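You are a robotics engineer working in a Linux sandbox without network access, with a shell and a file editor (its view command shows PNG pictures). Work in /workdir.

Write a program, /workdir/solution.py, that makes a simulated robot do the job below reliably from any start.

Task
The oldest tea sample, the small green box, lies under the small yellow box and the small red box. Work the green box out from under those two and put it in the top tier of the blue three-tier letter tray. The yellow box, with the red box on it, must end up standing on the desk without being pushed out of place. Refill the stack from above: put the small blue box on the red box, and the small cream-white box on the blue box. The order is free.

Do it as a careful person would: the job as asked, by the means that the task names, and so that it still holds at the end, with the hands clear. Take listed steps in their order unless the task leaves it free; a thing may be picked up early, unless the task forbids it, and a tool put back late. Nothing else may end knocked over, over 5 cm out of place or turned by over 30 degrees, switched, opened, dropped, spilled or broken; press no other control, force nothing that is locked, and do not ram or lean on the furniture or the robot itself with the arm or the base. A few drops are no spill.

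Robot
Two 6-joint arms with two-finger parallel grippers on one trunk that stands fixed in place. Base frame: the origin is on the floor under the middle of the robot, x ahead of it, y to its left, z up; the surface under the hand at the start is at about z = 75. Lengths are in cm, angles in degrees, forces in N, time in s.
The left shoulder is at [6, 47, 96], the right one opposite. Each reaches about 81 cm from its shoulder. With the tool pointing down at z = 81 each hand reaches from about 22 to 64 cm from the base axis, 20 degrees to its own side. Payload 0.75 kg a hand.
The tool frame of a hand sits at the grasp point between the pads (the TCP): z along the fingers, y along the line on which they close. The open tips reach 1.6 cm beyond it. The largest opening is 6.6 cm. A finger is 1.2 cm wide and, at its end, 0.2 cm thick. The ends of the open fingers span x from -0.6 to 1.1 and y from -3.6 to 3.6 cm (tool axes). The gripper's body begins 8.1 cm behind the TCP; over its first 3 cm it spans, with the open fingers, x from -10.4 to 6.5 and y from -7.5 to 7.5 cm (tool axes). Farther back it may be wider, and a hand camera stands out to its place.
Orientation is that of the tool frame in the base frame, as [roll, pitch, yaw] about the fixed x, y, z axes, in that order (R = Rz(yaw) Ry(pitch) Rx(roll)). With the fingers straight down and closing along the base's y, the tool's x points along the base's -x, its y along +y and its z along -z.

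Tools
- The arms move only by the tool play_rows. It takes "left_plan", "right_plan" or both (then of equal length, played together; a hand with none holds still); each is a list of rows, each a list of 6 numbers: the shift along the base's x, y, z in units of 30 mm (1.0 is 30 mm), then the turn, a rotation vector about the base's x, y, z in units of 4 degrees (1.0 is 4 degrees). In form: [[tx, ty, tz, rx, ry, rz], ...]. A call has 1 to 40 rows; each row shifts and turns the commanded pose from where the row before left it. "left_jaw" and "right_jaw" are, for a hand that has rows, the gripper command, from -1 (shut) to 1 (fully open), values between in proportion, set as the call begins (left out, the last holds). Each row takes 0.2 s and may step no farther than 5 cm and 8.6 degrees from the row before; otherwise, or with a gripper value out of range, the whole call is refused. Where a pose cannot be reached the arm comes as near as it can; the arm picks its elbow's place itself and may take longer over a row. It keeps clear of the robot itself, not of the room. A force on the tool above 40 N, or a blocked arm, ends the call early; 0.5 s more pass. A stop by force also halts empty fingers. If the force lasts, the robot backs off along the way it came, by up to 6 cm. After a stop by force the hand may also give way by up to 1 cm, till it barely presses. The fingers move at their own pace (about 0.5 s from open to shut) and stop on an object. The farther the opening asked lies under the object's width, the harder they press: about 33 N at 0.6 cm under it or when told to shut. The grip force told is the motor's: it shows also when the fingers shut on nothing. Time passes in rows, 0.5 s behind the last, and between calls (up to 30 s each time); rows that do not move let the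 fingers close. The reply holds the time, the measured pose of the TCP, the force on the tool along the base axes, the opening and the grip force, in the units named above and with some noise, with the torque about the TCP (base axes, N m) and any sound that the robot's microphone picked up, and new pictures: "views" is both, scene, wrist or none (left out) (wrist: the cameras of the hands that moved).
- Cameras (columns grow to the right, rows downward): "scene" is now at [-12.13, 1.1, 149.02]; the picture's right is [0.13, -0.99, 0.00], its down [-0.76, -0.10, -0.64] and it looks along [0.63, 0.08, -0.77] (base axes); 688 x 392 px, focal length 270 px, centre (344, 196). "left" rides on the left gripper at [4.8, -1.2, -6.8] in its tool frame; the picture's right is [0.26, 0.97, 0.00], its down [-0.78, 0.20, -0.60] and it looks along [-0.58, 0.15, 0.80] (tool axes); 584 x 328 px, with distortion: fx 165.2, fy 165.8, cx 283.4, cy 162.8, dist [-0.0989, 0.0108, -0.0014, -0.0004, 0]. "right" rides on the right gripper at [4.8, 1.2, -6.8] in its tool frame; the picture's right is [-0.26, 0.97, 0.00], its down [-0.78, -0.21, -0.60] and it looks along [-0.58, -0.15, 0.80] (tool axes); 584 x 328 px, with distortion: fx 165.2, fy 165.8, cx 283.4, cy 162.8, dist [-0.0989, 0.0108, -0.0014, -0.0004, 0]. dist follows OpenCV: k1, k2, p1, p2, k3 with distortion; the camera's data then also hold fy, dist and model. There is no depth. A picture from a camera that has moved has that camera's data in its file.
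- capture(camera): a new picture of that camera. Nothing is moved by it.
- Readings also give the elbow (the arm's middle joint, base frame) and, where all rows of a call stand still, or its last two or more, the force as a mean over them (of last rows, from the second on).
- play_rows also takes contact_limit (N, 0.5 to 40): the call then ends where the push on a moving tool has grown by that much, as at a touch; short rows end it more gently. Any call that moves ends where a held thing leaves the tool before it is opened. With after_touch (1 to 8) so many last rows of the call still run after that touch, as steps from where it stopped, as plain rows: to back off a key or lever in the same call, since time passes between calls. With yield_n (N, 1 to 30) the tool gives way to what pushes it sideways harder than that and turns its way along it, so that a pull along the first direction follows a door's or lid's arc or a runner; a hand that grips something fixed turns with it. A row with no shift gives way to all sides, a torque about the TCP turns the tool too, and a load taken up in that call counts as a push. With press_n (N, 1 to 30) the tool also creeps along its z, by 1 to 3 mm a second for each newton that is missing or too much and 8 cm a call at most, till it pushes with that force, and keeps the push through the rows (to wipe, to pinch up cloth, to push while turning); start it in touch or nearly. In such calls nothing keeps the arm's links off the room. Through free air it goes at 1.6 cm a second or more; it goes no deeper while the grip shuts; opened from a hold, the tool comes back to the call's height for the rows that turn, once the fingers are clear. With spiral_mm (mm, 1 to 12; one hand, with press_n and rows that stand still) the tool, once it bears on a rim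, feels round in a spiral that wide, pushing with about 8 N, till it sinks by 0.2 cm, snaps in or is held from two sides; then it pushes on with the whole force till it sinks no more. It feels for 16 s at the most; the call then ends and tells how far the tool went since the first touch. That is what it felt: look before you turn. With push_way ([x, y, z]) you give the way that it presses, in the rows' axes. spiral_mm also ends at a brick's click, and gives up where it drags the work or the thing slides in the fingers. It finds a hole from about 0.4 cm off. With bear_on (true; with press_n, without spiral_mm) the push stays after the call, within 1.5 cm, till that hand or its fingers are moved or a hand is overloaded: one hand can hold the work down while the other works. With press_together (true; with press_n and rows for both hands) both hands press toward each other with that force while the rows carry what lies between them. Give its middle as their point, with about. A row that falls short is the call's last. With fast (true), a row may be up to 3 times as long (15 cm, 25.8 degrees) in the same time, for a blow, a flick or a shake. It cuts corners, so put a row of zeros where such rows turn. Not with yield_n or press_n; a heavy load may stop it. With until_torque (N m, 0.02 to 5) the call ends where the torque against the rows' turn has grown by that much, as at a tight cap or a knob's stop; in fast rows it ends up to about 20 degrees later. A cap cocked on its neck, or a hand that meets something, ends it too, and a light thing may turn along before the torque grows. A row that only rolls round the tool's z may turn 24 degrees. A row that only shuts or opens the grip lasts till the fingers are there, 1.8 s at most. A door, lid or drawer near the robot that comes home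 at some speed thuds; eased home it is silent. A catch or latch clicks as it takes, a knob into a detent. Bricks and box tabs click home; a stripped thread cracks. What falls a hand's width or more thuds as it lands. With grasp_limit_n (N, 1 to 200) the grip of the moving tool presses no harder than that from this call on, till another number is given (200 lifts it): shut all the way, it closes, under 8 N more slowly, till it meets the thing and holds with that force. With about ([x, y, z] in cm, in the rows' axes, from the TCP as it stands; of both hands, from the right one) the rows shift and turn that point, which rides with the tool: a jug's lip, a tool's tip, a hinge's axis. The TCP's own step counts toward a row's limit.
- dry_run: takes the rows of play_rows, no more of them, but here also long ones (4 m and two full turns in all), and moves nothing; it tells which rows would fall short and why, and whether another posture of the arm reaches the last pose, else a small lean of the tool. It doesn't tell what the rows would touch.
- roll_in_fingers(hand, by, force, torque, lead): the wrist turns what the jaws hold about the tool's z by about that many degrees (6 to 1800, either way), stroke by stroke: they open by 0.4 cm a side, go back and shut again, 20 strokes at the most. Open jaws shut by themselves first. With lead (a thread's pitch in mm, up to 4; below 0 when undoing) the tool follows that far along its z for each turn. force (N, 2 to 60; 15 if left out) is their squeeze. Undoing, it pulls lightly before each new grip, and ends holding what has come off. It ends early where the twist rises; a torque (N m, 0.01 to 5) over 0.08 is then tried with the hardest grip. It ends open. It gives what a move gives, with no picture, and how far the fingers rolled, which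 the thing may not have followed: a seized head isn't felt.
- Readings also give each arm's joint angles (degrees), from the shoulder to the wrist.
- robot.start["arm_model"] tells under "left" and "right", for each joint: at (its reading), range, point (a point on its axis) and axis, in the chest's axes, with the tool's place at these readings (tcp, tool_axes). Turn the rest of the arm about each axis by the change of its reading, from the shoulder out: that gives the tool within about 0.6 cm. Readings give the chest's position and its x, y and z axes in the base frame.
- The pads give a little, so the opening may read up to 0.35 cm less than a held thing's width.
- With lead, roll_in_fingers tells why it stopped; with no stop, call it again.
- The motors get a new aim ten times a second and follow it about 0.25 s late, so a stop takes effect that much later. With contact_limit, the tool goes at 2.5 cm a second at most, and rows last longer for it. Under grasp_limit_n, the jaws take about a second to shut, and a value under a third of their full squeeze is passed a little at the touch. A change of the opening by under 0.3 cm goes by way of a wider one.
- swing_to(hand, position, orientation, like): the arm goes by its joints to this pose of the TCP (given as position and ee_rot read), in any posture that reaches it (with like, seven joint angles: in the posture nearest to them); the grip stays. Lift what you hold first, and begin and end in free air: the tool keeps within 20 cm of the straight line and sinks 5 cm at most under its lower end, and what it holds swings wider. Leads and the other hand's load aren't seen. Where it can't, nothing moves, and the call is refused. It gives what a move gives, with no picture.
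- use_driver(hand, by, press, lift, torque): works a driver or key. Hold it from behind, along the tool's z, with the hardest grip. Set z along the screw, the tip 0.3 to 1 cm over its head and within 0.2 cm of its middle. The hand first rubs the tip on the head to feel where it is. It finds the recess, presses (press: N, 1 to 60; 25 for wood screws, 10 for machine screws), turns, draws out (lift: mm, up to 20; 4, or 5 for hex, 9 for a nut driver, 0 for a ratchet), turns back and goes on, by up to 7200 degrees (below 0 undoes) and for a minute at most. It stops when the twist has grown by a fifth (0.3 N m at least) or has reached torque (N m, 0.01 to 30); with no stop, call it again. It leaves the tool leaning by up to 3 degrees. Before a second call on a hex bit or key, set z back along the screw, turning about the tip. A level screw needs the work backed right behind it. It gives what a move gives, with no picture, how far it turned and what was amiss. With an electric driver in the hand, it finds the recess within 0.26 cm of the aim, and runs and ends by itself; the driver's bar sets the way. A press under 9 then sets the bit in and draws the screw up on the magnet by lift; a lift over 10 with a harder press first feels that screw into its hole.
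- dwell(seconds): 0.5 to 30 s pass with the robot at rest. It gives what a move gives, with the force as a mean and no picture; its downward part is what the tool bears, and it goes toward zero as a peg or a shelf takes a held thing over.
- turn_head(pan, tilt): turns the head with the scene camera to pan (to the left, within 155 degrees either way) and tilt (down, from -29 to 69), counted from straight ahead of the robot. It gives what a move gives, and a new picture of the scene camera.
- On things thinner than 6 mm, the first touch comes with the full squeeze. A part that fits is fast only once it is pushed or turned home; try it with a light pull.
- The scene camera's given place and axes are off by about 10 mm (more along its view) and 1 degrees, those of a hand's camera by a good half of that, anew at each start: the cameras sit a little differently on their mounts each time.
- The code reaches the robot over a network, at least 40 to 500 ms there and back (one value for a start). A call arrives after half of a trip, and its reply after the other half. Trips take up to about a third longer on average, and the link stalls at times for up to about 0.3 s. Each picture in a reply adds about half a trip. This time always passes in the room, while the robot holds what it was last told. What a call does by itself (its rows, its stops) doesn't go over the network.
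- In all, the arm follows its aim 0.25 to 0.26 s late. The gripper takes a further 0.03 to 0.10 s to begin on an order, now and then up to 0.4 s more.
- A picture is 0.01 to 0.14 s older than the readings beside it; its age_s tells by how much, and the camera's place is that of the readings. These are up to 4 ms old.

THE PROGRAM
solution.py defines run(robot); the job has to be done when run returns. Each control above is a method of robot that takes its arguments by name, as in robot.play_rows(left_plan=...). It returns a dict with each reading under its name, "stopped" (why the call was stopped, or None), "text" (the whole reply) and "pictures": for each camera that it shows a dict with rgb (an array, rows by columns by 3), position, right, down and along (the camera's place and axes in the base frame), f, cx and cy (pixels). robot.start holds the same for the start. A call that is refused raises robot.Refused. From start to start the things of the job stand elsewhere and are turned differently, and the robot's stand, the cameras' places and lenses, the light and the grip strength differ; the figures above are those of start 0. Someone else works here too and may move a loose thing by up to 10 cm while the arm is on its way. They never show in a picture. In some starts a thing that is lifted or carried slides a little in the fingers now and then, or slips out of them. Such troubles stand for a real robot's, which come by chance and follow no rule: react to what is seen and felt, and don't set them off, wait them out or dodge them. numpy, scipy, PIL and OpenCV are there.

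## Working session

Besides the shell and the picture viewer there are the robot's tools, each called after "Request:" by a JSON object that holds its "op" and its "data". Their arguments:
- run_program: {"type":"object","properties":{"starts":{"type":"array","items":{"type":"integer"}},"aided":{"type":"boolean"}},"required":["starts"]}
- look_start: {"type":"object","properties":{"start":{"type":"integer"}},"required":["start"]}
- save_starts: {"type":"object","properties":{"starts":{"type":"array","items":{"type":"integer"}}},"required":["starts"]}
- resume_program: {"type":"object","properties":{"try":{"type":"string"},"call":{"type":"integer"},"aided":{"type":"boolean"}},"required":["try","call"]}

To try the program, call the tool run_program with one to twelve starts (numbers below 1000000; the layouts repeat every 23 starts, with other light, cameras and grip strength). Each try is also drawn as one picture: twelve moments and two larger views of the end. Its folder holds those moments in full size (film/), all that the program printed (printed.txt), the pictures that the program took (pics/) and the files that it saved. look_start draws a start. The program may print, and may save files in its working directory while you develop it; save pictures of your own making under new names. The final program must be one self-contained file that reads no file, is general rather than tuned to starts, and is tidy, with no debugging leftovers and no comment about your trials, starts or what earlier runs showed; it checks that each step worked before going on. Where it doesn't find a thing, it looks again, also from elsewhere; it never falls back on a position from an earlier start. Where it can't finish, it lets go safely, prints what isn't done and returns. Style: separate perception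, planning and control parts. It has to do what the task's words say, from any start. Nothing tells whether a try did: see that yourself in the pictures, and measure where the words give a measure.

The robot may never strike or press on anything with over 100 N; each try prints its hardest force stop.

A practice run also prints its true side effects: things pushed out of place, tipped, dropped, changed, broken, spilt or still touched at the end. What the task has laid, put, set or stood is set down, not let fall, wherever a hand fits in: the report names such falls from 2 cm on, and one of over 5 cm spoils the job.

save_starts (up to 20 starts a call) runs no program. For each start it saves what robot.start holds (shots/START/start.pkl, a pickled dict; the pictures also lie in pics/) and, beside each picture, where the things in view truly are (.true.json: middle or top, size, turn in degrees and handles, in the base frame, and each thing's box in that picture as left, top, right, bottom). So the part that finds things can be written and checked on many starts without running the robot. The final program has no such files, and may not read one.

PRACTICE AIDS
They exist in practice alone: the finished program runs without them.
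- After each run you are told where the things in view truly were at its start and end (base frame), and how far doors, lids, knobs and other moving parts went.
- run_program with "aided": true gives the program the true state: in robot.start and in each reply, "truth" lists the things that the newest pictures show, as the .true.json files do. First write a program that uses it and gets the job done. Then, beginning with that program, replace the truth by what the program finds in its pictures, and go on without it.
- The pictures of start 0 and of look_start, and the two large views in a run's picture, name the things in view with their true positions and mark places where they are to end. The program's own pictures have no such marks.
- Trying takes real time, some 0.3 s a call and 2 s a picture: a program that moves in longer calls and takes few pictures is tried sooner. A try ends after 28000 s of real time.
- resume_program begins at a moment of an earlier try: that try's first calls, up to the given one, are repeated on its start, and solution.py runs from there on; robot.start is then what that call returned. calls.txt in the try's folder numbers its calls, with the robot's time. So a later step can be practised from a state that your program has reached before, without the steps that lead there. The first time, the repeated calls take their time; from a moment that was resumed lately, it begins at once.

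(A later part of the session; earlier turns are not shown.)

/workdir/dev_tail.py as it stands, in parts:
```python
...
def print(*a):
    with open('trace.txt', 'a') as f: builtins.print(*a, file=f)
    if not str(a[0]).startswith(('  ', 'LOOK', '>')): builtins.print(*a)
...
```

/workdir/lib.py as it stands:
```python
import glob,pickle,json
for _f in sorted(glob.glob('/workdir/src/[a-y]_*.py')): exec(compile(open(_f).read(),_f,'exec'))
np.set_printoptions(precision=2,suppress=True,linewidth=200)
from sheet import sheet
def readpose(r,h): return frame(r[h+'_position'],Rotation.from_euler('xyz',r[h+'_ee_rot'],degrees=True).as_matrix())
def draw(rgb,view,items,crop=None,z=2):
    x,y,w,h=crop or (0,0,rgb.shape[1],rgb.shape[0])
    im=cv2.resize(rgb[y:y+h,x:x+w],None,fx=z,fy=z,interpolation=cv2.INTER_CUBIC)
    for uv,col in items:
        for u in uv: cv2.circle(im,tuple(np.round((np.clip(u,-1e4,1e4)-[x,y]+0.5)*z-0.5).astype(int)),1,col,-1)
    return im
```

```bash
cd /workdir && cat dev_tail.py build.sh ed.py shows.py; ls runs | tail -20; cat runs/014_start24/trace.txt | cut -c1-200 | head -150
```

```text
# ---- development logging
import pickle, time, traceback
np.set_printoptions(precision=2, suppress=True, linewidth=220)
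LOG = []; CALLS = []
import builtins
def print(*a):
    with open('trace.txt', 'a') as f: builtins.print(*a, file=f)
    if not str(a[0]).startswith(('  ', 'LOOK', '>')): builtins.print(*a)
def _desc(P):
    return '(%.2f %.2f %.2f az%.1f t%.1f)' % (*P[:3, 3], heading(P), np.degrees(np.arcsin(-P[2, 0])))
class _Robot:
    def __init__(s, robot):
        s.robot, s.start, s.Refused, s.n, s.last = robot, robot.start, robot.Refused, 0, robot.start
    def __getattr__(s, name):
        def call(**kw):
            s.n += 1; s.last = getattr(s.robot, name)(**kw)
            for k, v in s.last.items():
                if v and (k in ('stopped', 'heard') or 'out of reach' in k): print('  !! #%d' % s.n, k[:12], str(v)[:170])
            CALLS.append((name, kw, {k: v for k, v in s.last.items() if k not in ('pictures',)}))
            return s.last
        return call
_why = ['']
_play = Arm.play
def _play2(self, poses):
    try:
        return _play(self, poses)
    finally:
        r = self.robot.last; d = difference(poses[-1], self.pose)
        print('  #%d t%.0f %s n%d to %s miss %s %s F%s w%.2f %s %s' % (self.robot.n, r['time_s'], self.side[0], len(poses), _desc(poses[-1]), d[:3], d[3:].round(1), self.force.round(0), self.opening, "", _why[0])); _why[0] = ''
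Arm.play = _play2
_jaw = Arm.set_jaw
def _jaw2(self, opening):
    p = self.pose; _jaw(self, opening)
    print('  #%d jaw %s %.1f -> w%.2f moved %s F%s' % (self.robot.n, self.side[0], opening, self.opening, difference(p, self.pose), self.force.round(0)), self.robot.last[self.side + '_gripper_force'])
Arm.set_jaw = _jaw2
_init = View.__init__
def _init2(self, picture):
    _init(self, picture); self.picture = picture
View.__init__ = _init2
_observe = World.observe
def _observe2(self, view, camera, blockers=(), sought=()):
    import copy
    before = copy.deepcopy(self); t0 = time.process_time()
    out = _observe(self, view, camera, blockers, sought)
    LOG.append(dict(picture=view.picture, camera=camera, blockers=blockers, sought=sought, before=before, after=copy.deepcopy(self), motion=out[1], seen=list(out[0]), depth=view.free_depth.astype('f2'), n=_JOB[0].robot.n,
                    held=[b.moved(out[1] @ a.pose) for a in _JOB[0].arms for b in a.load if np.allclose(a.pose[:3, 3], camera.pivot)], hand=[(a.pose, a.mount, a.opening) for a in _JOB[0].arms if np.allclose(a.pose[:3, 3], camera.pivot)]))
    print('LOOK %d #%d' % (len(LOG) - 1, _JOB[0].robot.n), difference(frame(camera.pivot), out[1] @ frame(camera.pivot)), ' '.join('%s[s%.2f n%d %.1f %.1f %.0f]' % (g[0], out[0][g[0]].support, out[0][g[0]].seen, *self[g[0]].place[:2], heading(self[g[0]].pose)) for g in self.groups if g[0] in out[0]), 'cpu %.1f' % (time.process_time() - t0))
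    return out
World.observe = _observe2
_refit = refit_load
def refit_load(view, mount, boxes):
    out = _refit(view, mount, boxes)
    print('   held', boxes[0].colour, None if out is boxes else difference(boxes[0].pose, out[0].pose))
    return out
def _trace(cls, name):
    f = getattr(cls, name)
    def g(self, *a, **k):
        print('>', name, *[x.side if isinstance(x, Arm) else x if isinstance(x, (str, Grasp)) else '' for x in a])
        try:
            return f(self, *a, **k)
        except Trouble as t:
            if not hasattr(t, 'told'): print('> TROUBLE', name, t); t.told = 1
            raise
    setattr(cls, name, g)
for _n in [n for n, f in vars(Job).items() if callable(f) and n not in ('__init__', 'hands', 'look', 'overlook', 'travel', 'park', 'sight', 'next_step', 'obstacles', 'stands_right', 'face_front', 'attempt', 'goal_of', 'aside', 'release', 'line_up', 'looks_at', 'let_go') and not isinstance(f, staticmethod)]:
    _trace(Job, _n)
_JOB = []
_jinit = Job.__init__
def _jinit2(self, robot):
    _JOB[:] = [self]; _jinit(self, robot)
Job.__init__ = _jinit2
_run = run
def _plain(x):
    if isinstance(x, World): return ('World', {k: _plain(v) for k, v in x.things.items()}, x.groups, x.lost)
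    if isinstance(x, Thing): return ('Thing', type(x).__name__, x.colour, x.pose, x.parts, x.doubt)
    if isinstance(x, Guess): return ('Guess', x.pose, x.sigma, x.pivot)
    if isinstance(x, list): return [_plain(v) for v in x]
    return x
def run(robot):
    LOG.clear(); CALLS[:] = [('start', {}, {k: v for k, v in robot.start.items() if k != 'pictures'})]
    try:
        _run(_Robot(robot))
    except Exception:
        print('  ', traceback.format_exc()); print('CRASH', traceback.format_exc().strip().splitlines()[-1])
    finally:
        import gzip
        pickle.dump(CALLS, open('calls.pkl', 'wb'))
        pickle.dump([{k: _plain(v) for k, v in e.items()} for e in LOG], gzip.open('looks.pkl.gz', 'wb', 1))
#!/bin/bash
cd /workdir; cat src/[a-y]_*.py > solution.py
[ "$1" = final ] || cat dev_tail.py >> solution.py
python3 -c "import solution"
def sub(path, old, new):
    path={'a':'src/a_geometry.py','b':'src/b_perception.py','c':'src/c_planning.py','d':'src/d_control.py','e':'src/e_task.py','t':'dev_tail.py'}.get(path,path)
    s=open(path).read(); assert s.count(old)==1,(path,old,s.count(old)); open(path,'w').write(s.replace(old,new))
from show import *
ims=[]
for a in sys.argv[1:]:
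    run,ks=a.split(':'); L=load(run)
    for k in map(int,ks.split(',')): ims.append(overlay(L[k],L[k]['after'],L[k]['motion'],L[k]['seen'],f'{run[4:]} {k} #{L[k]["n"]}'))
sheet(ims,'view/s.png',3 if len(ims)>4 else 2)
010_start2
010_start4
011_start2
011_start20
011_start4
012_start2
012_start20
012_start4
013_start24
013_start28
013_start29
013_start30
013_start31
013_start32
013_start33
013_start34
014_start24
014_start29
014_start35
014_start36
> work
> calibrate left
> calibrate right
> search 
  #1 t4 l n9 to (32.00 31.00 107.00 az-0.0 t0.0) miss [-0.1   0.09  0.18] [-0.   0.6  0.1] F[12. -8.  5.] w6.60  
  #2 t7 r n10 to (30.00 -33.00 107.00 az-0.0 t0.0) miss [-0.23  0.01  0.65] [ 0.4 -0.  -0.1] F[11.  7.  8.] w6.60  
LOOK 0 #3 [-0.06  0.26 -1.15 -0.3  -0.04  0.13] green[s0.75 n74 31.9 5.5 0] blue[s1.00 n42 40.7 -6.9 -37] white[s0.90 n31 23.9 -9.0 21] tray[s1.00 n178 65.2 2.2 0] cpu 7.7
  #4 t20 r n11 to (34.00 -9.00 101.00 az-0.0 t-5.0) miss [ 0.46 -0.19 -0.74] [-0.3 -0.5 -0.2] F[-13. -17.  -8.] w6.60  
LOOK 1 #5 [-0.19 -0.59  0.71  1.58  3.55 -0.11] green[s0.95 n92 31.9 6.0 0] blue[s0.87 n38 40.9 -6.6 -38] white[s1.00 n32 23.9 -8.7 22] tray[s0.99 n66 65.4 2.5 -0] cpu 0.9
> ease
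  #6 t26 r n12 to (24.00 5.95 94.78 az0.5 t50.0) miss [-0.28 -0.08 -0.59] [-1.3  0.1  0.7] F[ -0. -24.  -1.] w6.60  
  #7 t29 l n12 to (33.73 6.02 96.45 az0.5 t-10.0) miss [-0.04  0.14 -0.64] [ 0.2 -0.4  0. ] F[-12.  16.  -4.] w6.60  
> take left yellow Grasp(flip=0, tilt=-10, back=-1.8, up=1.7, lean=0)
  #8 t30 l n1 to (33.73 6.02 96.45 az0.5 t-10.0) miss [ 0.02 -0.   -0.09] [ 0.3 -0.2 -0.2] F[-14.  18.  -5.] w6.60  
LOOK 2 #9 [-0.25 -0.26  0.63 -3.49  2.99 -0.33] tray[s1.00 n74 65.2 2.6 -0] green[s1.00 n36 32.1 5.9 1] blue[s1.00 n15 40.9 -6.4 -38] white[s0.87 n26 24.1 -8.6 21] cpu 0.8
  #10 t34 l n2 to (33.87 5.90 93.25 az0.7 t-10.0) miss [-0.05  0.12  0.  ] [0.1 0.6 0.2] F[ 2. -1.  5.] w6.60  
LOOK 3 #11 [ 0.01  0.06 -0.12 -0.37  0.43  0.24] tray[s1.00 n63 65.1 2.5 0] green[s1.00 n36 32.1 5.9 0] white[s0.68 n15 24.1 -8.7 20] cpu 0.9
  #12 t37 l n2 to (33.91 5.91 90.95 az0.5 t-10.0) miss [-0.06  0.06  0.13] [-0.3 -0.   0.2] F[0. 1. 4.] w6.60  
  #13 t39 l n1 to (33.91 5.91 90.95 az0.5 t-10.0) miss [ 0.12 -0.2   0.11] [-0.5 -0.2 -0.3] F[-12.  17.  -2.] w6.60  
  #14 t40 l n1 to (33.91 5.91 90.95 az0.5 t-10.0) miss [-0.08  0.12 -0.26] [ 0.3 -0.  -0.4] F[ 14. -19.  -2.] w6.60  
LOOK 4 #15 [ 0.12  0.01 -0.01 -0.11 -0.12  0.13] tray[s1.00 n61 65.2 2.4 0] green[s1.00 n36 32.2 5.9 0] white[s0.83 n15 24.1 -8.7 20] cpu 0.7
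  #16 t43 l n1 to (34.04 5.92 90.95 az0.2 t-10.0) miss [ 0.04 -0.09  0.05] [-0.1 -0.4  0.3] F[-12.  17.  -2.] w6.60  
LOOK 5 #17 [ 0.05  0.01 -0.03 -0.09  0.15  0.01] tray[s1.00 n61 65.2 2.4 0] green[s1.00 n36 32.3 5.9 0] white[s0.72 n13 24.2 -8.7 20] cpu 0.9
  #18 t47 l n4 to (34.13 5.85 89.08 az0.4 t-9.8) miss [-0.18  0.15  0.02] [0.3 0.5 0.1] F[ 1. -2.  6.] w6.60  
  #19 t49 l n4 to (34.11 5.87 87.21 az0.3 t-9.9) miss [ 0.   -0.01  0.23] [-0.4 -0.1  0. ] F[ 1. -2.  5.] w6.60  
  #20 t51 l n4 to (34.09 5.89 85.33 az0.2 t-9.9) miss [0.02 0.02 0.11] [-0.3 -0.2 -0. ] F[ 1. -2.  6.] w6.60  
  #21 t53 l n4 to (34.08 5.92 83.45 az0.1 t-10.0) miss [ 0.04 -0.    0.19] [ 0.   0.  -0.1] F[-1.  1.  5.] w6.60  
  #22 jaw l 0.0 -> w5.81 moved [-0.05  0.   -0.11  0.1   0.1  -0.01] F[-1.  2.  5.] 15.2
  #23 t57 l n4 to (34.07 5.92 85.33 az0.0 t-10.1) miss [ 0.15 -0.26  0.  ] [-0.3 -0.1 -0.2] F[ 1. -2. -9.] w5.81  
  #24 t58 l n1 to (34.07 5.92 85.33 az0.0 t-10.1) miss [-0.07  0.26 -0.45] [ 0.7  0.2 -0.2] F[ 14. -19.  -5.] w5.81  
> pull
  #25 t60 l n4 to (36.57 5.92 85.33 az0.0 t-10.1) miss [-0.13 -0.15  0.04] [-0.2 -0.1  0.1] F[-13.  17.  -0.] w5.81  
   held yellow [-0.06  0.07 -0.09 -0.09  0.94  0.79]
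LOOK 6 #27 [0. 0. 0. 0. 0. 0.]  cpu 0.0
  #28 t65 r n4 to (29.08 5.91 88.93 az0.1 t50.0) miss [-0.2   0.09  0.26] [0.4 0.3 0.5] F[-2. -5.  4.] w6.60  
> take right green Grasp(flip=0, tilt=50, back=2.5, up=1.7, lean=4)
  #29 t66 r n1 to (29.18 5.91 87.50 az0.1 t50.0) miss [0.07 0.18 0.7 ] [ 0.9 -0.6 -0. ] F[ -4. -19.   6.] w6.60  
  #30 t68 r n1 to (29.18 5.91 87.50 az0.1 t50.0) miss [0.04 0.11 0.53] [ 0.9 -0.3 -0.3] F[ -3. -16.   5.] w6.60  
LOOK 7 #31 [ 0.7   0.79 -0.76 -1.36 -0.73 -7.08] tray[s0.94 n27 64.8 2.9 -2] blue[s0.94 n45 40.4 -5.4 -39] white[s0.88 n14 24.4 -10.3 18] cpu 0.9
> TROUBLE take the green box is not seen where it was
the green box is not seen where it was
> search 
  !! #32 right hand o row 6 (row 6: the arm would meet the other arm; short by 0.8 cm and 0.0 degrees)
  #33 t73 r n20 to (30.00 -33.00 107.00 az-0.0 t0.0) miss [ 0.07 40.09 -5.41] [ -3.7 -50.8  -6.3] F[-1. -5. -9.] w6.60  
  #34 t78 r n16 to (30.00 -33.00 107.00 az-0.0 t0.0) miss [ 0.16 -0.19  0.97] [ 0.   0.3 -0.9] F[ 1.  2. -9.] w6.60  
LOOK 8 #35 [ 0.06  0.39 -1.12 -0.36  0.02  0.13] tray[s0.91 n127 65.2 2.4 0] green[s0.81 n25 31.9 5.6 2] blue[s1.00 n42 40.7 -6.8 -38] white[s0.87 n31 24.0 -9.0 20] cpu 1.1
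  #36 t83 r n11 to (34.00 -9.00 101.00 az-0.0 t-5.0) miss [ 0.11 -0.16 -0.92] [-0.8  0.4 -0.2] F[-12. -16.  -7.] w6.60  
LOOK 9 #37 [-0.59 -0.68  0.7   6.3   0.75  2.29] tray[s0.97 n77 65.3 2.6 0] green[s1.00 n34 32.0 5.7 1] blue[s0.95 n42 41.0 -6.7 -38] white[s1.00 n32 24.1 -8.8 21] cpu 0.9
> pull
  #38 t87 l n1 to (36.47 5.87 85.28 az0.8 t-9.2) miss [-0.07  0.19 -0.26] [-0.   0.5  0.1] F[ 16. -20.  -4.] w5.81  
  #39 t88 l n1 to (36.47 5.87 85.28 az0.8 t-9.2) miss [ 0.16 -0.23  0.22] [-0.2 -0.6  0. ] F[ 0.  2. -8.] w5.81  
  #40 t90 l n1 to (36.47 5.87 85.28 az0.8 t-9.2) miss [-0.26  0.17 -0.27] [0.5 0.3 0.1] F[ 14. -19.  -4.] w5.81  
   held yellow [ 0.19 -0.03  0.1   0.1  -2.86  0.21]
LOOK 10 #42 [0. 0. 0. 0. 0. 0.]  cpu 0.6
  #43 t97 r n12 to (24.23 5.65 92.78 az0.6 t50.0) miss [-0.11 -0.18 -0.43] [-1.   0.1  0.6] F[0. 3. 5.] w6.60  
  #44 t99 r n3 to (28.82 5.70 88.93 az0.6 t50.0) miss [-0.25 -0.06 -0.12] [-0.1  0.   0.4] F[ -3. -22.   3.] w6.60  
> take right green Grasp(flip=0, tilt=50, back=2.5, up=1.7, lean=4)
  #45 t100 r n1 to (28.92 5.70 87.50 az0.6 t50.0) miss [0.03 0.04 0.1 ] [ 0.2 -0.1 -0.1] F[ -4. -22.   3.] w6.60  
LOOK 11 #46 [ 0.61  0.46 -0.6  -1.42 -0.56 -6.11] tray[s0.92 n27 64.7 3.1 180] blue[s1.00 n47 40.5 -5.6 -39] white[s0.89 n16 24.5 -10.3 17] cpu 0.8
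> TROUBLE take the green box is not seen where it was
the green box is not seen where it was
> search 
  !! #47 right hand o row 6 (row 6: the arm would meet the other arm; short by 0.9 cm and 0.0 degrees)
  #48 t105 r n20 to (30.00 -33.00 107.00 az-0.0 t0.0) miss [-0.34 39.81 -5.45] [ -3.1 -50.4  -4.8] F[-1. -5. -8.] w6.60  
  #49 t110 r n16 to (30.00 -33.00 107.00 az-0.0 t0.0) miss [ 0.2  -0.2   0.98] [ 0.5  0.  -1.1] F[ 1.  1. -9.] w6.60  
LOOK 12 #50 [ 0.03  0.34 -1.15 -0.35 -0.01  0.15] tray[s0.92 n132 65.2 2.4 0] green[s0.75 n23 31.9 5.4 0] blue[s1.00 n42 40.7 -6.9 -38] white[s0.90 n31 24.0 -9.0 20] cpu 1.4
  #51 t116 r n11 to (34.00 -9.00 101.00 az-0.0 t-5.0) miss [ 0.04 -0.24 -0.84] [-0.9  0.2 -0.3] F[-12. -16.  -7.] w6.60  
LOOK 13 #52 [-0.64 -0.61  0.59  5.9   0.66  2.3 ] tray[s0.99 n79 65.3 2.4 0] green[s1.00 n32 32.0 5.6 1] blue[s0.93 n41 40.9 -6.8 -38] white[s1.00 n32 24.1 -8.9 21] cpu 0.9
> pull
  #53 t119 l n2 to (36.76 5.91 85.25 az1.0 t-12.0) miss [-0.08 -0.05 -0.16] [-0.1 -0.2 -0.1] F[-14.  17.  -0.] w5.81  
   held yellow [-0.17  0.16  0.01 -0.56 -2.88  2.43]
LOOK 14 #55 [0. 0. 0. 0. 0. 0.]  cpu 0.0
  #56 t126 r n12 to (24.23 5.57 92.78 az0.5 t50.0) miss [ 0.04 -0.1  -0.73] [-1.2  0.1  0.7] F[ -0. -23.   0.] w6.60  
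  #57 t127 r n3 to (28.83 5.62 88.93 az0.5 t50.0) miss [-0.35 -0.12 -0.13] [-0.8  0.1  0.1] F[ -4. -23.   3.] w6.60  
> take right green Grasp(flip=0, tilt=50, back=2.5, up=1.7, lean=4)
  #58 t128 r n1 to (28.93 5.62 87.50 az0.5 t50.0) miss [-0.    0.08  0.45] [ 0.7 -0.2  0.1] F[-1.  6.  6.] w6.60  
LOOK 15 #59 [ 0.48  0.19 -0.67 -1.59 -0.78 -5.74] tray[s0.93 n33 64.7 2.8 179] green[s0.73 n11 32.2 6.7 -1] blue[s0.96 n46 40.4 -5.9 -39] white[s0.88 n15 24.5 -10.8 17] cpu 0.8
  #60 t132 r n2 to (29.31 6.78 84.31 az-1.1 t50.0) miss [ 0.01 -0.01  0.26] [ 0.5  0.1 -0.3] F[-1.  6.  5.] w6.60  
LOOK 16 #61 [ 0.39 -0.66  0.07 -0.23 -0.16  0.67] tray[s0.92 n17 65.1 2.7 -0] green[s0.73 n19 31.9 6.0 -0] blue[s1.00 n32 40.9 -6.5 -38] white[s1.00 n17 24.0 -8.7 21] cpu 1.2
  #62 t136 r n2 to (29.16 6.03 82.02 az-0.1 t50.0) miss [ 0.28 -0.08  0.05] [ 0.1  0.2 -0.5] F[1. 6. 4.] w6.60  
  #63 t137 r n1 to (29.16 6.03 82.02 az-0.1 t50.0) miss [ 0.05  0.04 -0.03] [-0.   0.1  0.1] F[1. 8. 3.] w6.60  
LOOK 17 #64 [ 0.    0.01  0.02  0.34 -0.37 -0.03] tray[s0.88 n28 64.9 2.8 1] green[s0.80 n31 31.9 6.0 -0] blue[s0.94 n16 40.9 -6.5 -38] white[s1.00 n19 24.0 -8.8 21] cpu 0.8
  #65 t140 r n3 to (29.30 6.04 80.46 az-0.1 t50.1) miss [-0.08 -0.05  0.01] [ 0.1 -0.3  0. ] F[ -3. -21.   6.] w6.60  
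  #66 t142 r n3 to (29.39 6.02 78.95 az-0.3 t50.0) miss [-0.13  0.1   0.2 ] [ 0.2 -0.1  0.3] F[ -3. -18.   6.] w6.60  
  #67 t143 r n1 to (29.39 6.02 78.95 az-0.3 t50.0) miss [-0.08  0.13  0.19] [0.4 0.  0.2] F[ -3. -11.   5.] w6.60  
  #68 jaw r 0.0 -> w5.81 moved [ 0.09  0.01 -0.04  0.06  0.1  -0.02] F[ -2. -13.   6.] 15.5
  #69 t147 r n1 to (29.40 6.15 79.45 az-0.2 t49.9) miss [-0.03  0.1   0.04] [0.2 0.1 0.1] F[  2.  15. -10.] w5.81  
  #70 t149 r n4 to (29.41 8.98 79.47 az3.8 t49.9) miss [ 0.13 -0.35 -0.28] [-0.8  0.  -0.6] F[ -4. -24.   7.] w5.81  
  #71 t150 r n1 to (29.41 8.98 79.47 az3.8 t49.9) miss [ 0.    0.01 -0.04] [-0.1  0.  -0.1] F[ 2. 13. -8.] w5.81  
  #72 t153 r n8 to (29.50 13.35 79.51 az13.8 t50.0) miss [-0.15  0.13 -0.22] [0.3 0.3 0.3] F[ -3. -17.   6.] w5.81  
  #73 t156 r n7 to (29.23 13.69 83.96 az16.8 t50.0) miss [0.05 0.37 0.25] [ 0.4 -0.1  0.1] F[ 3. 27. -8.] w5.81  
  #74 t157 r n1 to (29.23 13.69 83.96 az16.8 t50.0) miss [-0.06 -0.22 -0.35] [-0.7  0.2  0. ] F[ 3. 31. -8.] w5.81  
  #75 t158 r n1 to (29.23 13.69 83.96 az16.8 t50.0) miss [ 0.01 -0.01  0.01] [ 0.1  0.1 -0.1] F[-1. -4. -7.] w5.81  
  #76 t161 r n9 to (24.53 13.68 87.46 az16.8 t50.0) miss [0.29 0.13 0.1 ] [ 0.4 -0.2 -0. ] F[ 2. 25. -7.] w5.81  
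  #77 t162 r n1 to (24.53 13.68 87.46 az16.8 t50.0) miss [-0.05 -0.02 -0.04] [-0.2  0.2 -0.2] F[ 2. 26. -6.] w5.81  
> restore
   held yellow [ -0.52  -0.02   0.12  -0.53 -10.85   1.11]
LOOK 18 #78 [0. 0. 0. 0. 0. 0.]  cpu 0.0
  #79 t167 l n11 to (34.06 5.88 81.85 az4.7 t-25.8) miss [-0.09 -0.04  0.04] [ 0.2 -0.3  0.2] F[-14.  15.   2.] w5.81  
> lower left  
  #80 t169 l n2 to (34.01 5.86 80.87 az4.8 t-25.6) miss [-0.1   0.22 -0.2 ] [ 0.3  0.6 -0. ] F[-1.  1.  5.] w5.81  
  #81 t170 l n2 to (34.06 5.88 79.85 az4.7 t-25.8) miss [ 0.06 -0.04  0.1 ] [ 0.1 -0.   0.2] F[-13.  15.   4.] w5.81  
  #82 t172 l n4 to (34.06 5.88 78.45 az4.7 t-25.8) miss [ 0.08 -0.03  0.41] [-0.4 -0.4  0.1] F[ 1. -1.  8.] w5.81  
  #84 jaw l 6.6 -> w6.60 moved [ 0.08 -0.09  0.05 -0.18 -0.12  0.07] F[-2.  2. -1.] 0.1
> withdraw left
  #85 t178 l n4 to (33.93 5.69 82.40 az5.0 t-25.2) miss [ 0.36 -0.33  0.22] [-0.9 -0.5 -0. ] F[ 11. -12.  -7.] w6.60  
  #86 t180 l n4 to (33.99 5.33 86.12 az4.9 t-24.8) miss [-0.03  0.03 -0.26] [0.3 0.3 0.1] F[ 1. -0. -8.] w6.60  
  #87 t181 l n4 to (33.66 5.33 89.36 az5.0 t-25.1) miss [ 0.06 -0.09 -0.31] [ 0.2  0.1 -0.3] F[ 1. -1. -8.] w6.60  
> inspect left yellow
  #88 t184 l n5 to (29.24 10.88 92.05 az4.7 t-25.2) miss [-0.29  0.01  0.52] [0.2 0.  0.1] F[ 1. -2.  5.] w6.60  
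LOOK 19 #89 [-0.02 -0.2   0.37  0.07 -0.51 -0.36] tray[s1.00 n34 65.3 2.5 -0] white[s0.80 n40 24.1 -8.6 21] cpu 0.8
  #90 t190 l n13 to (27.24 -1.32 89.05 az4.7 t-25.2) miss [ 0.22  0.05 -0.34] [ 0.3 -0.1  0.1] F[ 1. -2.  5.] w6.60  
LOOK 20 #91 [-0.3   0.26 -0.02 -0.25  0.06 -0.52] tray[s1.00 n36 65.2 2.8 0] blue[s0.98 n40 40.9 -6.5 -38] white[s1.00 n37 24.0 -8.5 21] yellow[s0.62 n34 33.1 5.5 0] cpu 1.0
> deliver right
> put right 
  #92 t198 l n17 to (32.00 31.00 107.00 az-0.0 t0.0) miss [-0.09 -0.49  0.99] [-0.8  0.4 -1.1] F[11. -8.  5.] w6.60  
  #93 t203 r n16 to (46.75 -9.67 110.70 az20.4 t49.9) miss [-0.02  0.41  0.12] [0.1 1.1 0.3] F[-2. -0. -8.] w5.81  
   held green [ 0.03 -0.05  0.22  0.32  3.14 -0.06]
LOOK 21 #94 [-0.06  0.11 -0.59  2.57  1.03  2.01] tray[s0.99 n69 65.3 2.7 -1] cpu 0.3
  #95 t207 r n6 to (55.47 -7.11 110.72 az29.6 t53.0) miss [ 0.15  0.02 -0.35] [0.1 0.3 0.3] F[-16. -15.  -9.] w5.81  
   held green [ 0.01 -0.   -0.   -0.13 -0.01 -0.18]
LOOK 22 #96 [ 0.66  0.01  0.05  1.21  0.23 -0.7 ] tray[s0.91 n39 64.6 2.7 -2] cpu 0.3
  #97 t211 r n3 to (60.24 -3.96 107.72 az38.4 t53.0) miss [-0.07 -0.03 -0.54] [0.1 0.1 0.1] F[-22. -18.  -9.] w5.81  
  #98 t212 r n1 to (60.24 -3.96 107.72 az38.4 t53.0) miss [ 0.07 -0.   -0.29] [0.1 0.1 0.1] F[-24. -19. -10.] w5.81  
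   held green [ 0.01 -0.    0.    0.1  -0.03 -0.11]
LOOK 23 #99 [-0.26  0.03  0.33  0.46 -0.49  0.54] tray[s0.97 n37 64.8 2.6 -2] cpu 0.3
> lower right  
  #100 t215 r n3 to (60.27 -3.89 106.19 az38.7 t50.7) miss [ 0.11 -0.02 -0.27] [-0.6  0.3 -0.1] F[-24. -21. -10.] w5.81  
  #101 t217 r n3 to (60.48 -3.84 104.60 az38.5 t47.8) miss [-0.08 -0.   -0.16] [-0.  -0.1  0.2] F[-14. -11.  -4.] w5.81  
  #102 t218 r n3 to (60.69 -3.79 103.00 az38.2 t45.0) miss [ 0.1   0.05 -0.2 ] [-0.  -0.1 -0.2] F[-26. -22. -10.] w5.81  
  #103 t220 r n1 to (60.69 -3.79 103.00 az38.2 t45.0) miss [-0.02  0.07 -0.14] [ 0.   0.3 -0.1] F[-2. -0. -9.] w5.81  
  #104 t222 r n4 to (60.69 -3.79 101.60 az38.2 t45.0) miss [-0.07 -0.06 -0.02] [-0.   0.4 -0.2] F[29. 24.  7.] w5.81  
  #105 t223 r n2 to (60.69 -3.79 101.10 az38.2 t45.0) miss [-0.05 -0.07  0.38] [ 0.3 -0.5  0.3] F[23. 21.  6.] w5.81  
  #107 jaw r 6.6 -> w6.60 moved [ 0.   -0.01 -0.02 -0.05 -0.05  0.03] F[5. 4. 2.] 0.0
  #108 t229 r n7 to (60.46 -3.97 107.74 az38.3 t53.0) miss [0.26 0.12 0.19] [ 0.  -0.2 -0. ] F[ 9.  8. -1.] w6.60  
  #109 t230 r n1 to (60.46 -3.97 107.74 az38.3 t53.0) miss [ 0.05 -0.06  0.07] [-0.2  0.2 -0.1] F[27. 23.  8.] w6.60  
> inspect right green
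  #110 t232 r n4 to (57.36 -6.50 107.81 az38.2 t52.7) miss [-0.06 -0.02  0.04] [ 0.3 -0.1  0. ] F[21. 16.  6.] w6.60  
LOOK 24 #111 [-0.25  0.11  0.01 -0.57 -0.8   0.21] tray[s0.88 n77 65.6 2.6 -1] green[s0.98 n43 62.2 -2.3 39] cpu 0.5
> transfer blue 
  #112 t244 r n31 to (42.61 -7.80 87.53 az142.0 t20.0) miss [-0.31 -0.4   0.86] [ 0.1  2.6 -0.4] F[5. 3. 6.] w6.60  
> take right blue Grasp(flip=180, tilt=20, back=0.5, up=0.7, lean=10.0)
  #113 t245 r n1 to (42.61 -7.80 87.53 az142.0 t20.0) miss [-0.08 -0.04 -0.1 ] [0.1 0.2 0.2] F[6. 5. 5.] w6.60  
LOOK 25 #114 [-0.08  0.33  1.12  4.48  3.41  2.44] tray[s0.91 n42 65.9 3.0 -0] blue[s0.90 n30 41.5 -6.7 -38] white[s0.86 n14 24.5 -8.6 21] yellow[s0.76 n59 33.0 5.4 1] cpu 1.2
  #115 t249 r n3 to (42.76 -7.70 84.38 az141.6 t20.0) miss [0.01 0.01 0.04] [-0.2 -0.2  0.3] F[6. 4. 5.] w6.60  
LOOK 26 #116 [ 0.    0.03 -0.08 -0.69  0.08 -0.11] tray[s0.86 n23 65.9 2.9 -0] blue[s0.96 n30 41.5 -6.7 -38] yellow[s0.67 n55 33.8 5.4 -1] cpu 0.9
  #117 t252 r n2 to (42.46 -7.46 82.11 az141.8 t20.0) miss [ 0.02 -0.07  0.  ] [-0.3 -0.1  0.2] F[4. 3. 5.] w6.60  
LOOK 27 #118 [ 0.04  0.09 -0.02 -0.54  0.24 -0.07] tray[s0.96 n25 65.7 2.9 0] blue[s0.87 n26 41.5 -6.7 -38] yellow[s0.69 n54 33.8 5.2 -1] cpu 0.9
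  #119 t256 r n3 to (42.30 -7.31 80.69 az141.9 t19.8) miss [0.06 0.06 0.25] [ 0.1 -0.2 -0.2] F[6. 4. 5.] w6.60  
  #120 t257 r n3 to (42.08 -7.17 79.32 az141.8 t19.9) miss [0.07 0.07 0.1 ] [ 0.3 -0.3 -0.1] F[5. 4. 5.] w6.60  
```

```bash
cd /workdir && python3 shows.py 014_start24:6,10,14,18,19,20 && grep -h "held yellow" runs/014*/trace.txt; sed -n 150,260p runs/014_start24/trace.txt | grep -v "^  #" | cut -c1-200; cat show.py
```

```text
   held yellow [-0.06  0.07 -0.09 -0.09  0.94  0.79]
   held yellow [ 0.19 -0.03  0.1   0.1  -2.86  0.21]
   held yellow [-0.17  0.16  0.01 -0.56 -2.88  2.43]
   held yellow [ -0.52  -0.02   0.12  -0.53 -10.85   1.11]
   held yellow [-0.15  0.11 -0.09  0.21  0.68  0.25]
   held yellow [-0.12 -0.03  0.14  0.08 -6.6   0.73]
   held yellow [-0.02  0.01 -0.06  0.17  0.33 -0.4 ]
   held yellow [ 0.02 -0.01 -0.    0.09  0.08  0.12]
   held yellow [ 0.04  0.05 -0.09  0.1   1.    1.02]
   held yellow [ 0.01 -0.01  0.    0.11  0.04 -0.04]
> put right 
   held blue [-0.02 -0.04 -0.03 -0.88 -0.43 -0.4 ]
LOOK 28 #126 [-0.17 -0.19 -0.52 -0.77  8.1  -1.08] tray[s1.00 n37 65.7 2.8 1] white[s1.00 n27 24.6 -8.5 21] yellow[s0.70 n16 33.9 5.5 -1] cpu 0.7
   held blue [ 0.    0.01  0.    0.06  0.34 -0.13]
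LOOK 29 #129 [ 0.09 -0.13 -0.28 -0.15 -0.19 -0.51] tray[s0.96 n22 65.8 3.0 -179] white[s0.61 n14 24.4 -8.3 19] yellow[s0.65 n20 33.8 5.4 -0] cpu 0.9
> lower right  
> inspect right blue
LOOK 30 #139 [ 0.21  0.1   0.12 -0.5  -0.02  0.04] tray[s0.99 n113 65.8 2.7 -180] white[s1.00 n50 24.7 -8.4 20] yellow[s0.72 n33 33.3 5.5 -1] blue[s0.96 n48 34.2 5.6 -0] cpu 1.1
> transfer white 
> take left white Grasp(flip=180, tilt=20, back=0.5, up=0.7, lean=10.0)
LOOK 31 #143 [-0.21  0.02  0.3  -7.01  4.87  3.73] white[s1.00 n46 23.5 -8.4 21] cpu 0.3
LOOK 32 #145 [-0.11  0.11 -0.24 -0.99  0.08 -0.06] white[s1.00 n50 23.6 -8.4 21] cpu 0.3
LOOK 33 #149 [ 0.    0.02  0.01 -0.2   0.14 -0.06] white[s1.00 n50 23.6 -8.4 22] cpu 0.3
> put left 
   held white [-0.09  0.04  0.    0.05  0.11  0.45]
LOOK 34 #157 [ 0.55 -0.1  -1.07 -5.03  6.95 -0.14] tray[s0.98 n44 66.0 2.7 -180] yellow[s0.67 n18 33.0 5.5 -0] cpu 0.7
   held white [ 0.    0.01 -0.01  0.08  0.1  -0.01]
LOOK 35 #159 [ 0.03  0.1   0.03  0.1   0.99 -0.53] tray[s0.96 n45 65.9 2.7 -178] yellow[s0.74 n17 33.0 5.1 -0] cpu 0.6
> lower left  
> inspect left white
LOOK 36 #168 [-0.05  0.01 -0.04  0.4   0.21  0.2 ] tray[s0.98 n126 65.9 2.7 -179] green[s1.00 n17 62.2 -2.3 39] white[s1.00 n50 33.9 5.2 1] cpu 1.0
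LOOK 37 #170 [ 0.03 -0.35 -0.22  0.33 -0.57  1.69] tray[s0.95 n107 65.9 2.8 -180] white[s0.89 n32 33.9 5.4 -2] cpu 1.1
LOOK 38 #172 [ 0.11  0.36  0.18 -0.34  0.55 -1.97] tray[s0.96 n152 65.8 2.7 -179] white[s0.98 n40 33.9 5.2 1] cpu 1.1
> TROUBLE inspect the white box is not seen where it was set down
the white box is not seen where it was set down
> search 
LOOK 39 #174 [-0.02  0.54 -1.32 -0.38 -0.15  0.09] tray[s1.00 n181 65.4 2.4 0] yellow[s0.72 n69 32.7 5.2 2] green[s1.00 n33 62.2 -2.6 40] white[s1.00 n46 33.5 5.3 1] cpu 1.3
LOOK 40 #176 [-0.99 -0.22  0.34  2.65 -0.07  1.29] tray[s0.98 n78 65.2 2.4 1] yellow[s0.60 n48 32.6 5.1 1] green[s0.88 n21 62.1 -2.6 41] white[s0.97 n28 33.5 5.0 0] cpu 1.2
> transfer white 
> take left white Grasp(flip=0, tilt=40, back=0.5, up=1.4, lean=20.0)
LOOK 41 #180 [-0.36  0.27 -0.37  0.49  0.44  1.16] tray[s0.96 n139 65.5 2.2 1] yellow[s1.00 n45 32.7 5.1 2] green[s1.00 n17 62.0 -2.6 41] cpu 0.7
LOOK 42 #182 [ 0.04 -0.03  0.01  0.73  0.1   0.31] tray[s0.91 n93 65.4 2.2 -0] yellow[s1.00 n47 32.7 5.1 1] cpu 0.6
LOOK 43 #186 [ 0.04  0.04  0.04 -0.15 -0.09  0.16] tray[s0.99 n80 65.3 2.1 -0] yellow[s0.98 n46 32.7 5.0 1] cpu 0.6
> put left 
   held white [-0.08  0.04  0.05  0.24  0.57  0.31]
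LOOK 44 #192 [-0.17 -0.1   0.19  0.16  0.81 -0.96] tray[s0.98 n50 65.5 2.2 2] yellow[s0.61 n27 32.6 5.1 -1] cpu 0.8
   held white [ 0.   -0.   -0.    0.1  -0.05  0.07]
LOOK 45 #194 [ 0.21  0.1  -0.21 -0.15 -0.92  0.93] tray[s0.98 n54 65.2 2.1 0] cpu 0.3
> lower left  
> inspect left white
LOOK 46 #202 [-0.1  -0.06 -0.01  0.11  0.21 -0.31] tray[s0.99 n104 65.2 2.1 0] white[s1.00 n50 33.5 5.3 -0] cpu 0.7
LOOK 47 #204 [ 0.03  0.06 -0.02 -0.17  0.16 -0.37] tray[s0.97 n97 65.2 2.2 1] yellow[s0.61 n34 32.7 4.9 -1] white[s0.96 n43 33.4 5.3 0] cpu 0.8
> check
> search 
LOOK 48 #206 [-0.03  0.38 -1.02 -0.43  0.05  0.07] tray[s0.99 n174 65.2 2.2 1] yellow[s0.88 n112 32.9 4.9 -0] green[s1.00 n35 62.1 -2.8 40] cpu 1.0
LOOK 49 #208 [-0.35 -0.02  0.04 -0.16 -0.62  0.31] tray[s1.00 n70 65.4 2.2 0] yellow[s0.71 n75 32.4 4.9 0] cpu 1.1
from lib import *
import gzip,sys
def unplain(x):
    if isinstance(x,list): return [unplain(v) for v in x]
    if isinstance(x,tuple) and x and isinstance(x[0],str):
        if x[0]=='World':
            W=World(); W.things={k:unplain(v) for k,v in x[1].items()}; W.groups=x[2]; W.lost=x[3]; return W
        if x[0]=='Thing': return globals()[x[1]](*x[2:])
        if x[0]=='Guess': return Guess(*x[1:])
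    return x
def load(run):
    run=(glob.glob(f'runs/{run}') or glob.glob(f'runs/{run}*'))[0]
    return [{k:unplain(v) for k,v in e.items()} for e in pickle.load(gzip.open(run+'/looks.pkl.gz'))]
def viewof(e):
    v=View(e['picture']); v.free_depth=e['depth'].astype('f4'); return v
def overlay(e,W,motion,seen,label='',z=1):
    v=viewof(e); C=motion@e['camera'].pose; items=[]
    for th in W.placed():
        p=th.edges(C[:3,3])[0]; p=p[v.shows(C,p,[PLATE]+W.placed())]
        if len(p): items.append((v.project(C,p),(0,255,0) if th.colour in seen else (255,0,255)))
    for th in e['held']: items.append((v.project(C,th.edges(C[:3,3])[0]),(0,255,255)))
    im=draw(e['picture']['rgb'],v,items,None,z)[:328*z,:584*z].copy(); cv2.putText(im,label,(5,320*z),0,0.6,(0,255,0),2); return im
if __name__=='__main__':
    L=load(sys.argv[1]); ks=[int(a) for a in sys.argv[2:]] or range(len(L))
    sheet([overlay(L[k],L[k]['after'],L[k]['motion'],L[k]['seen'],f'{k} #{L[k]["n"]}') for k in ks],'view/s.png',3 if len(ks)>4 else 2)
```

View /workdir/view/s.png

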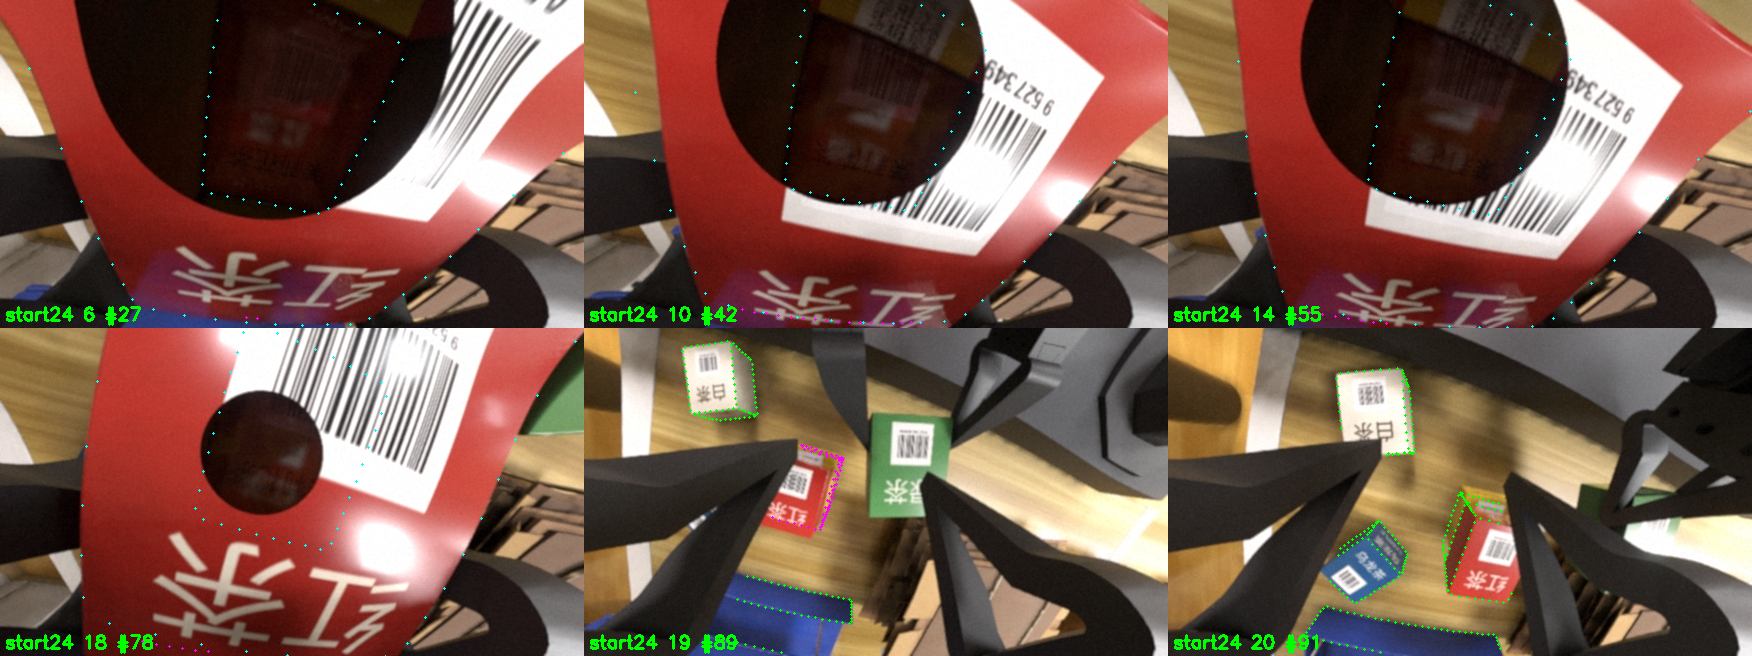

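```bash
cd /workdir && for r in runs/01[34]*; do echo $r; grep -h "held " $r/trace.txt | python3 -c "
import sys,re
for l in sys.stdin:
    v=[float(x) for x in re.findall(r'-?\d+\.\d*',l)]
    if len(v)<6: print('   none',l.strip())
    elif max(abs(v[0]),abs(v[2]))>0.2 or abs(v[4])>2: print(l.rstrip())
"; done; python3 shows.py 014_start24:7,11,15,16,17,25; ls runs/014_start24 runs/014_start24/film
```

```text
runs/013_start24
   held green [ 0.01 -0.04  0.48 -0.35  2.53 -0.52]
runs/013_start28
   held green [-0.03 -0.03 -0.36 -0.29  0.11  0.21]
   held blue [-0.15  0.02  0.19  0.95  2.37  0.18]
   held white [  0.29  -0.15  -0.51  -2.55 -12.22   0.17]
   held white [-0.12  0.08  0.9   1.68 11.6  -0.17]
runs/013_start29
   held green [-0.32 -0.04  0.21 -0.11  0.16 -0.55]
   held green [-0.06  0.01 -0.15 -0.57 -2.34 -0.2 ]
   held white [-0.04 -0.09  0.04 -0.09 -2.71 -0.07]
runs/013_start30
   held green [ 0.19  0.02  0.22 -0.29  4.56 -0.33]
   held blue [-0.15 -0.05  0.31 -0.29  3.67 -1.35]
   held blue [-0.19  0.03 -0.19 -1.09 -3.79 -0.01]
runs/013_start31
   held green [-0.08 -0.11  0.26 -0.24  2.91  0.08]
   held white [-0.24  0.12  0.24  0.53 -0.94 -0.53]
runs/013_start32
   held green [-0.29 -0.08  0.06 -0.27 -2.57  0.02]
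   held green [ 0.25 -0.08 -0.36 -0.16  5.18 -0.03]
   held blue [-0.12 -0.08  0.66 -0.33  0.29 -1.02]
   held blue [-0.01 -0.02  0.51 -0.05  1.84  0.39]
   held white [ 0.09  0.09  0.24  1.42 -4.5  -0.24]
   held white [ 0.11  0.01  0.23 -0.76  8.78  0.5 ]
runs/013_start33
   held green [-0.17 -0.04  0.38 -0.08  1.35  0.2 ]
runs/013_start34
   held green [-0.08 -0.02  0.38  0.38  3.25 -0.44]
   held blue [ 0.23  0.07  0.29  0.05  7.3  -0.93]
   held white [ 0.09 -0.01  0.26 -0.27  5.74 -0.09]
runs/014_start24
   held yellow [ 0.19 -0.03  0.1   0.1  -2.86  0.21]
   held yellow [-0.17  0.16  0.01 -0.56 -2.88  2.43]
   held yellow [ -0.52  -0.02   0.12  -0.53 -10.85   1.11]
   held green [ 0.03 -0.05  0.22  0.32  3.14 -0.06]
runs/014_start29
   held yellow [-0.12 -0.03  0.14  0.08 -6.6   0.73]
runs/014_start35
runs/014_start36
   held green [ 0.14 -0.03 -0.1  -0.34  4.74  0.07]
   held green [ 0.26  0.02  0.28 -0.27  6.44 -0.54]
   held blue [ 0.24 -0.03  0.15 -0.42  2.88 -0.8 ]
   held blue [-0.12  0.04  0.06 -0.81 -4.14  0.37]
   held white [  0.34  -0.04   0.08  -0.29 -12.04   0.5 ]
runs/014_start24:
calls.pkl
calls.txt
film
film.png
looks.pkl.gz
pics
printed.txt
solution.py
trace.txt

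runs/014_start24/film:
00_0s.png
01_26s.png
02_49s.png
03_78s.png
04_97s.png
05_117s.png
06_149s.png
07_190s.png
08_244s.png
09_320s.png
10_399s.png
11_454s.png
```

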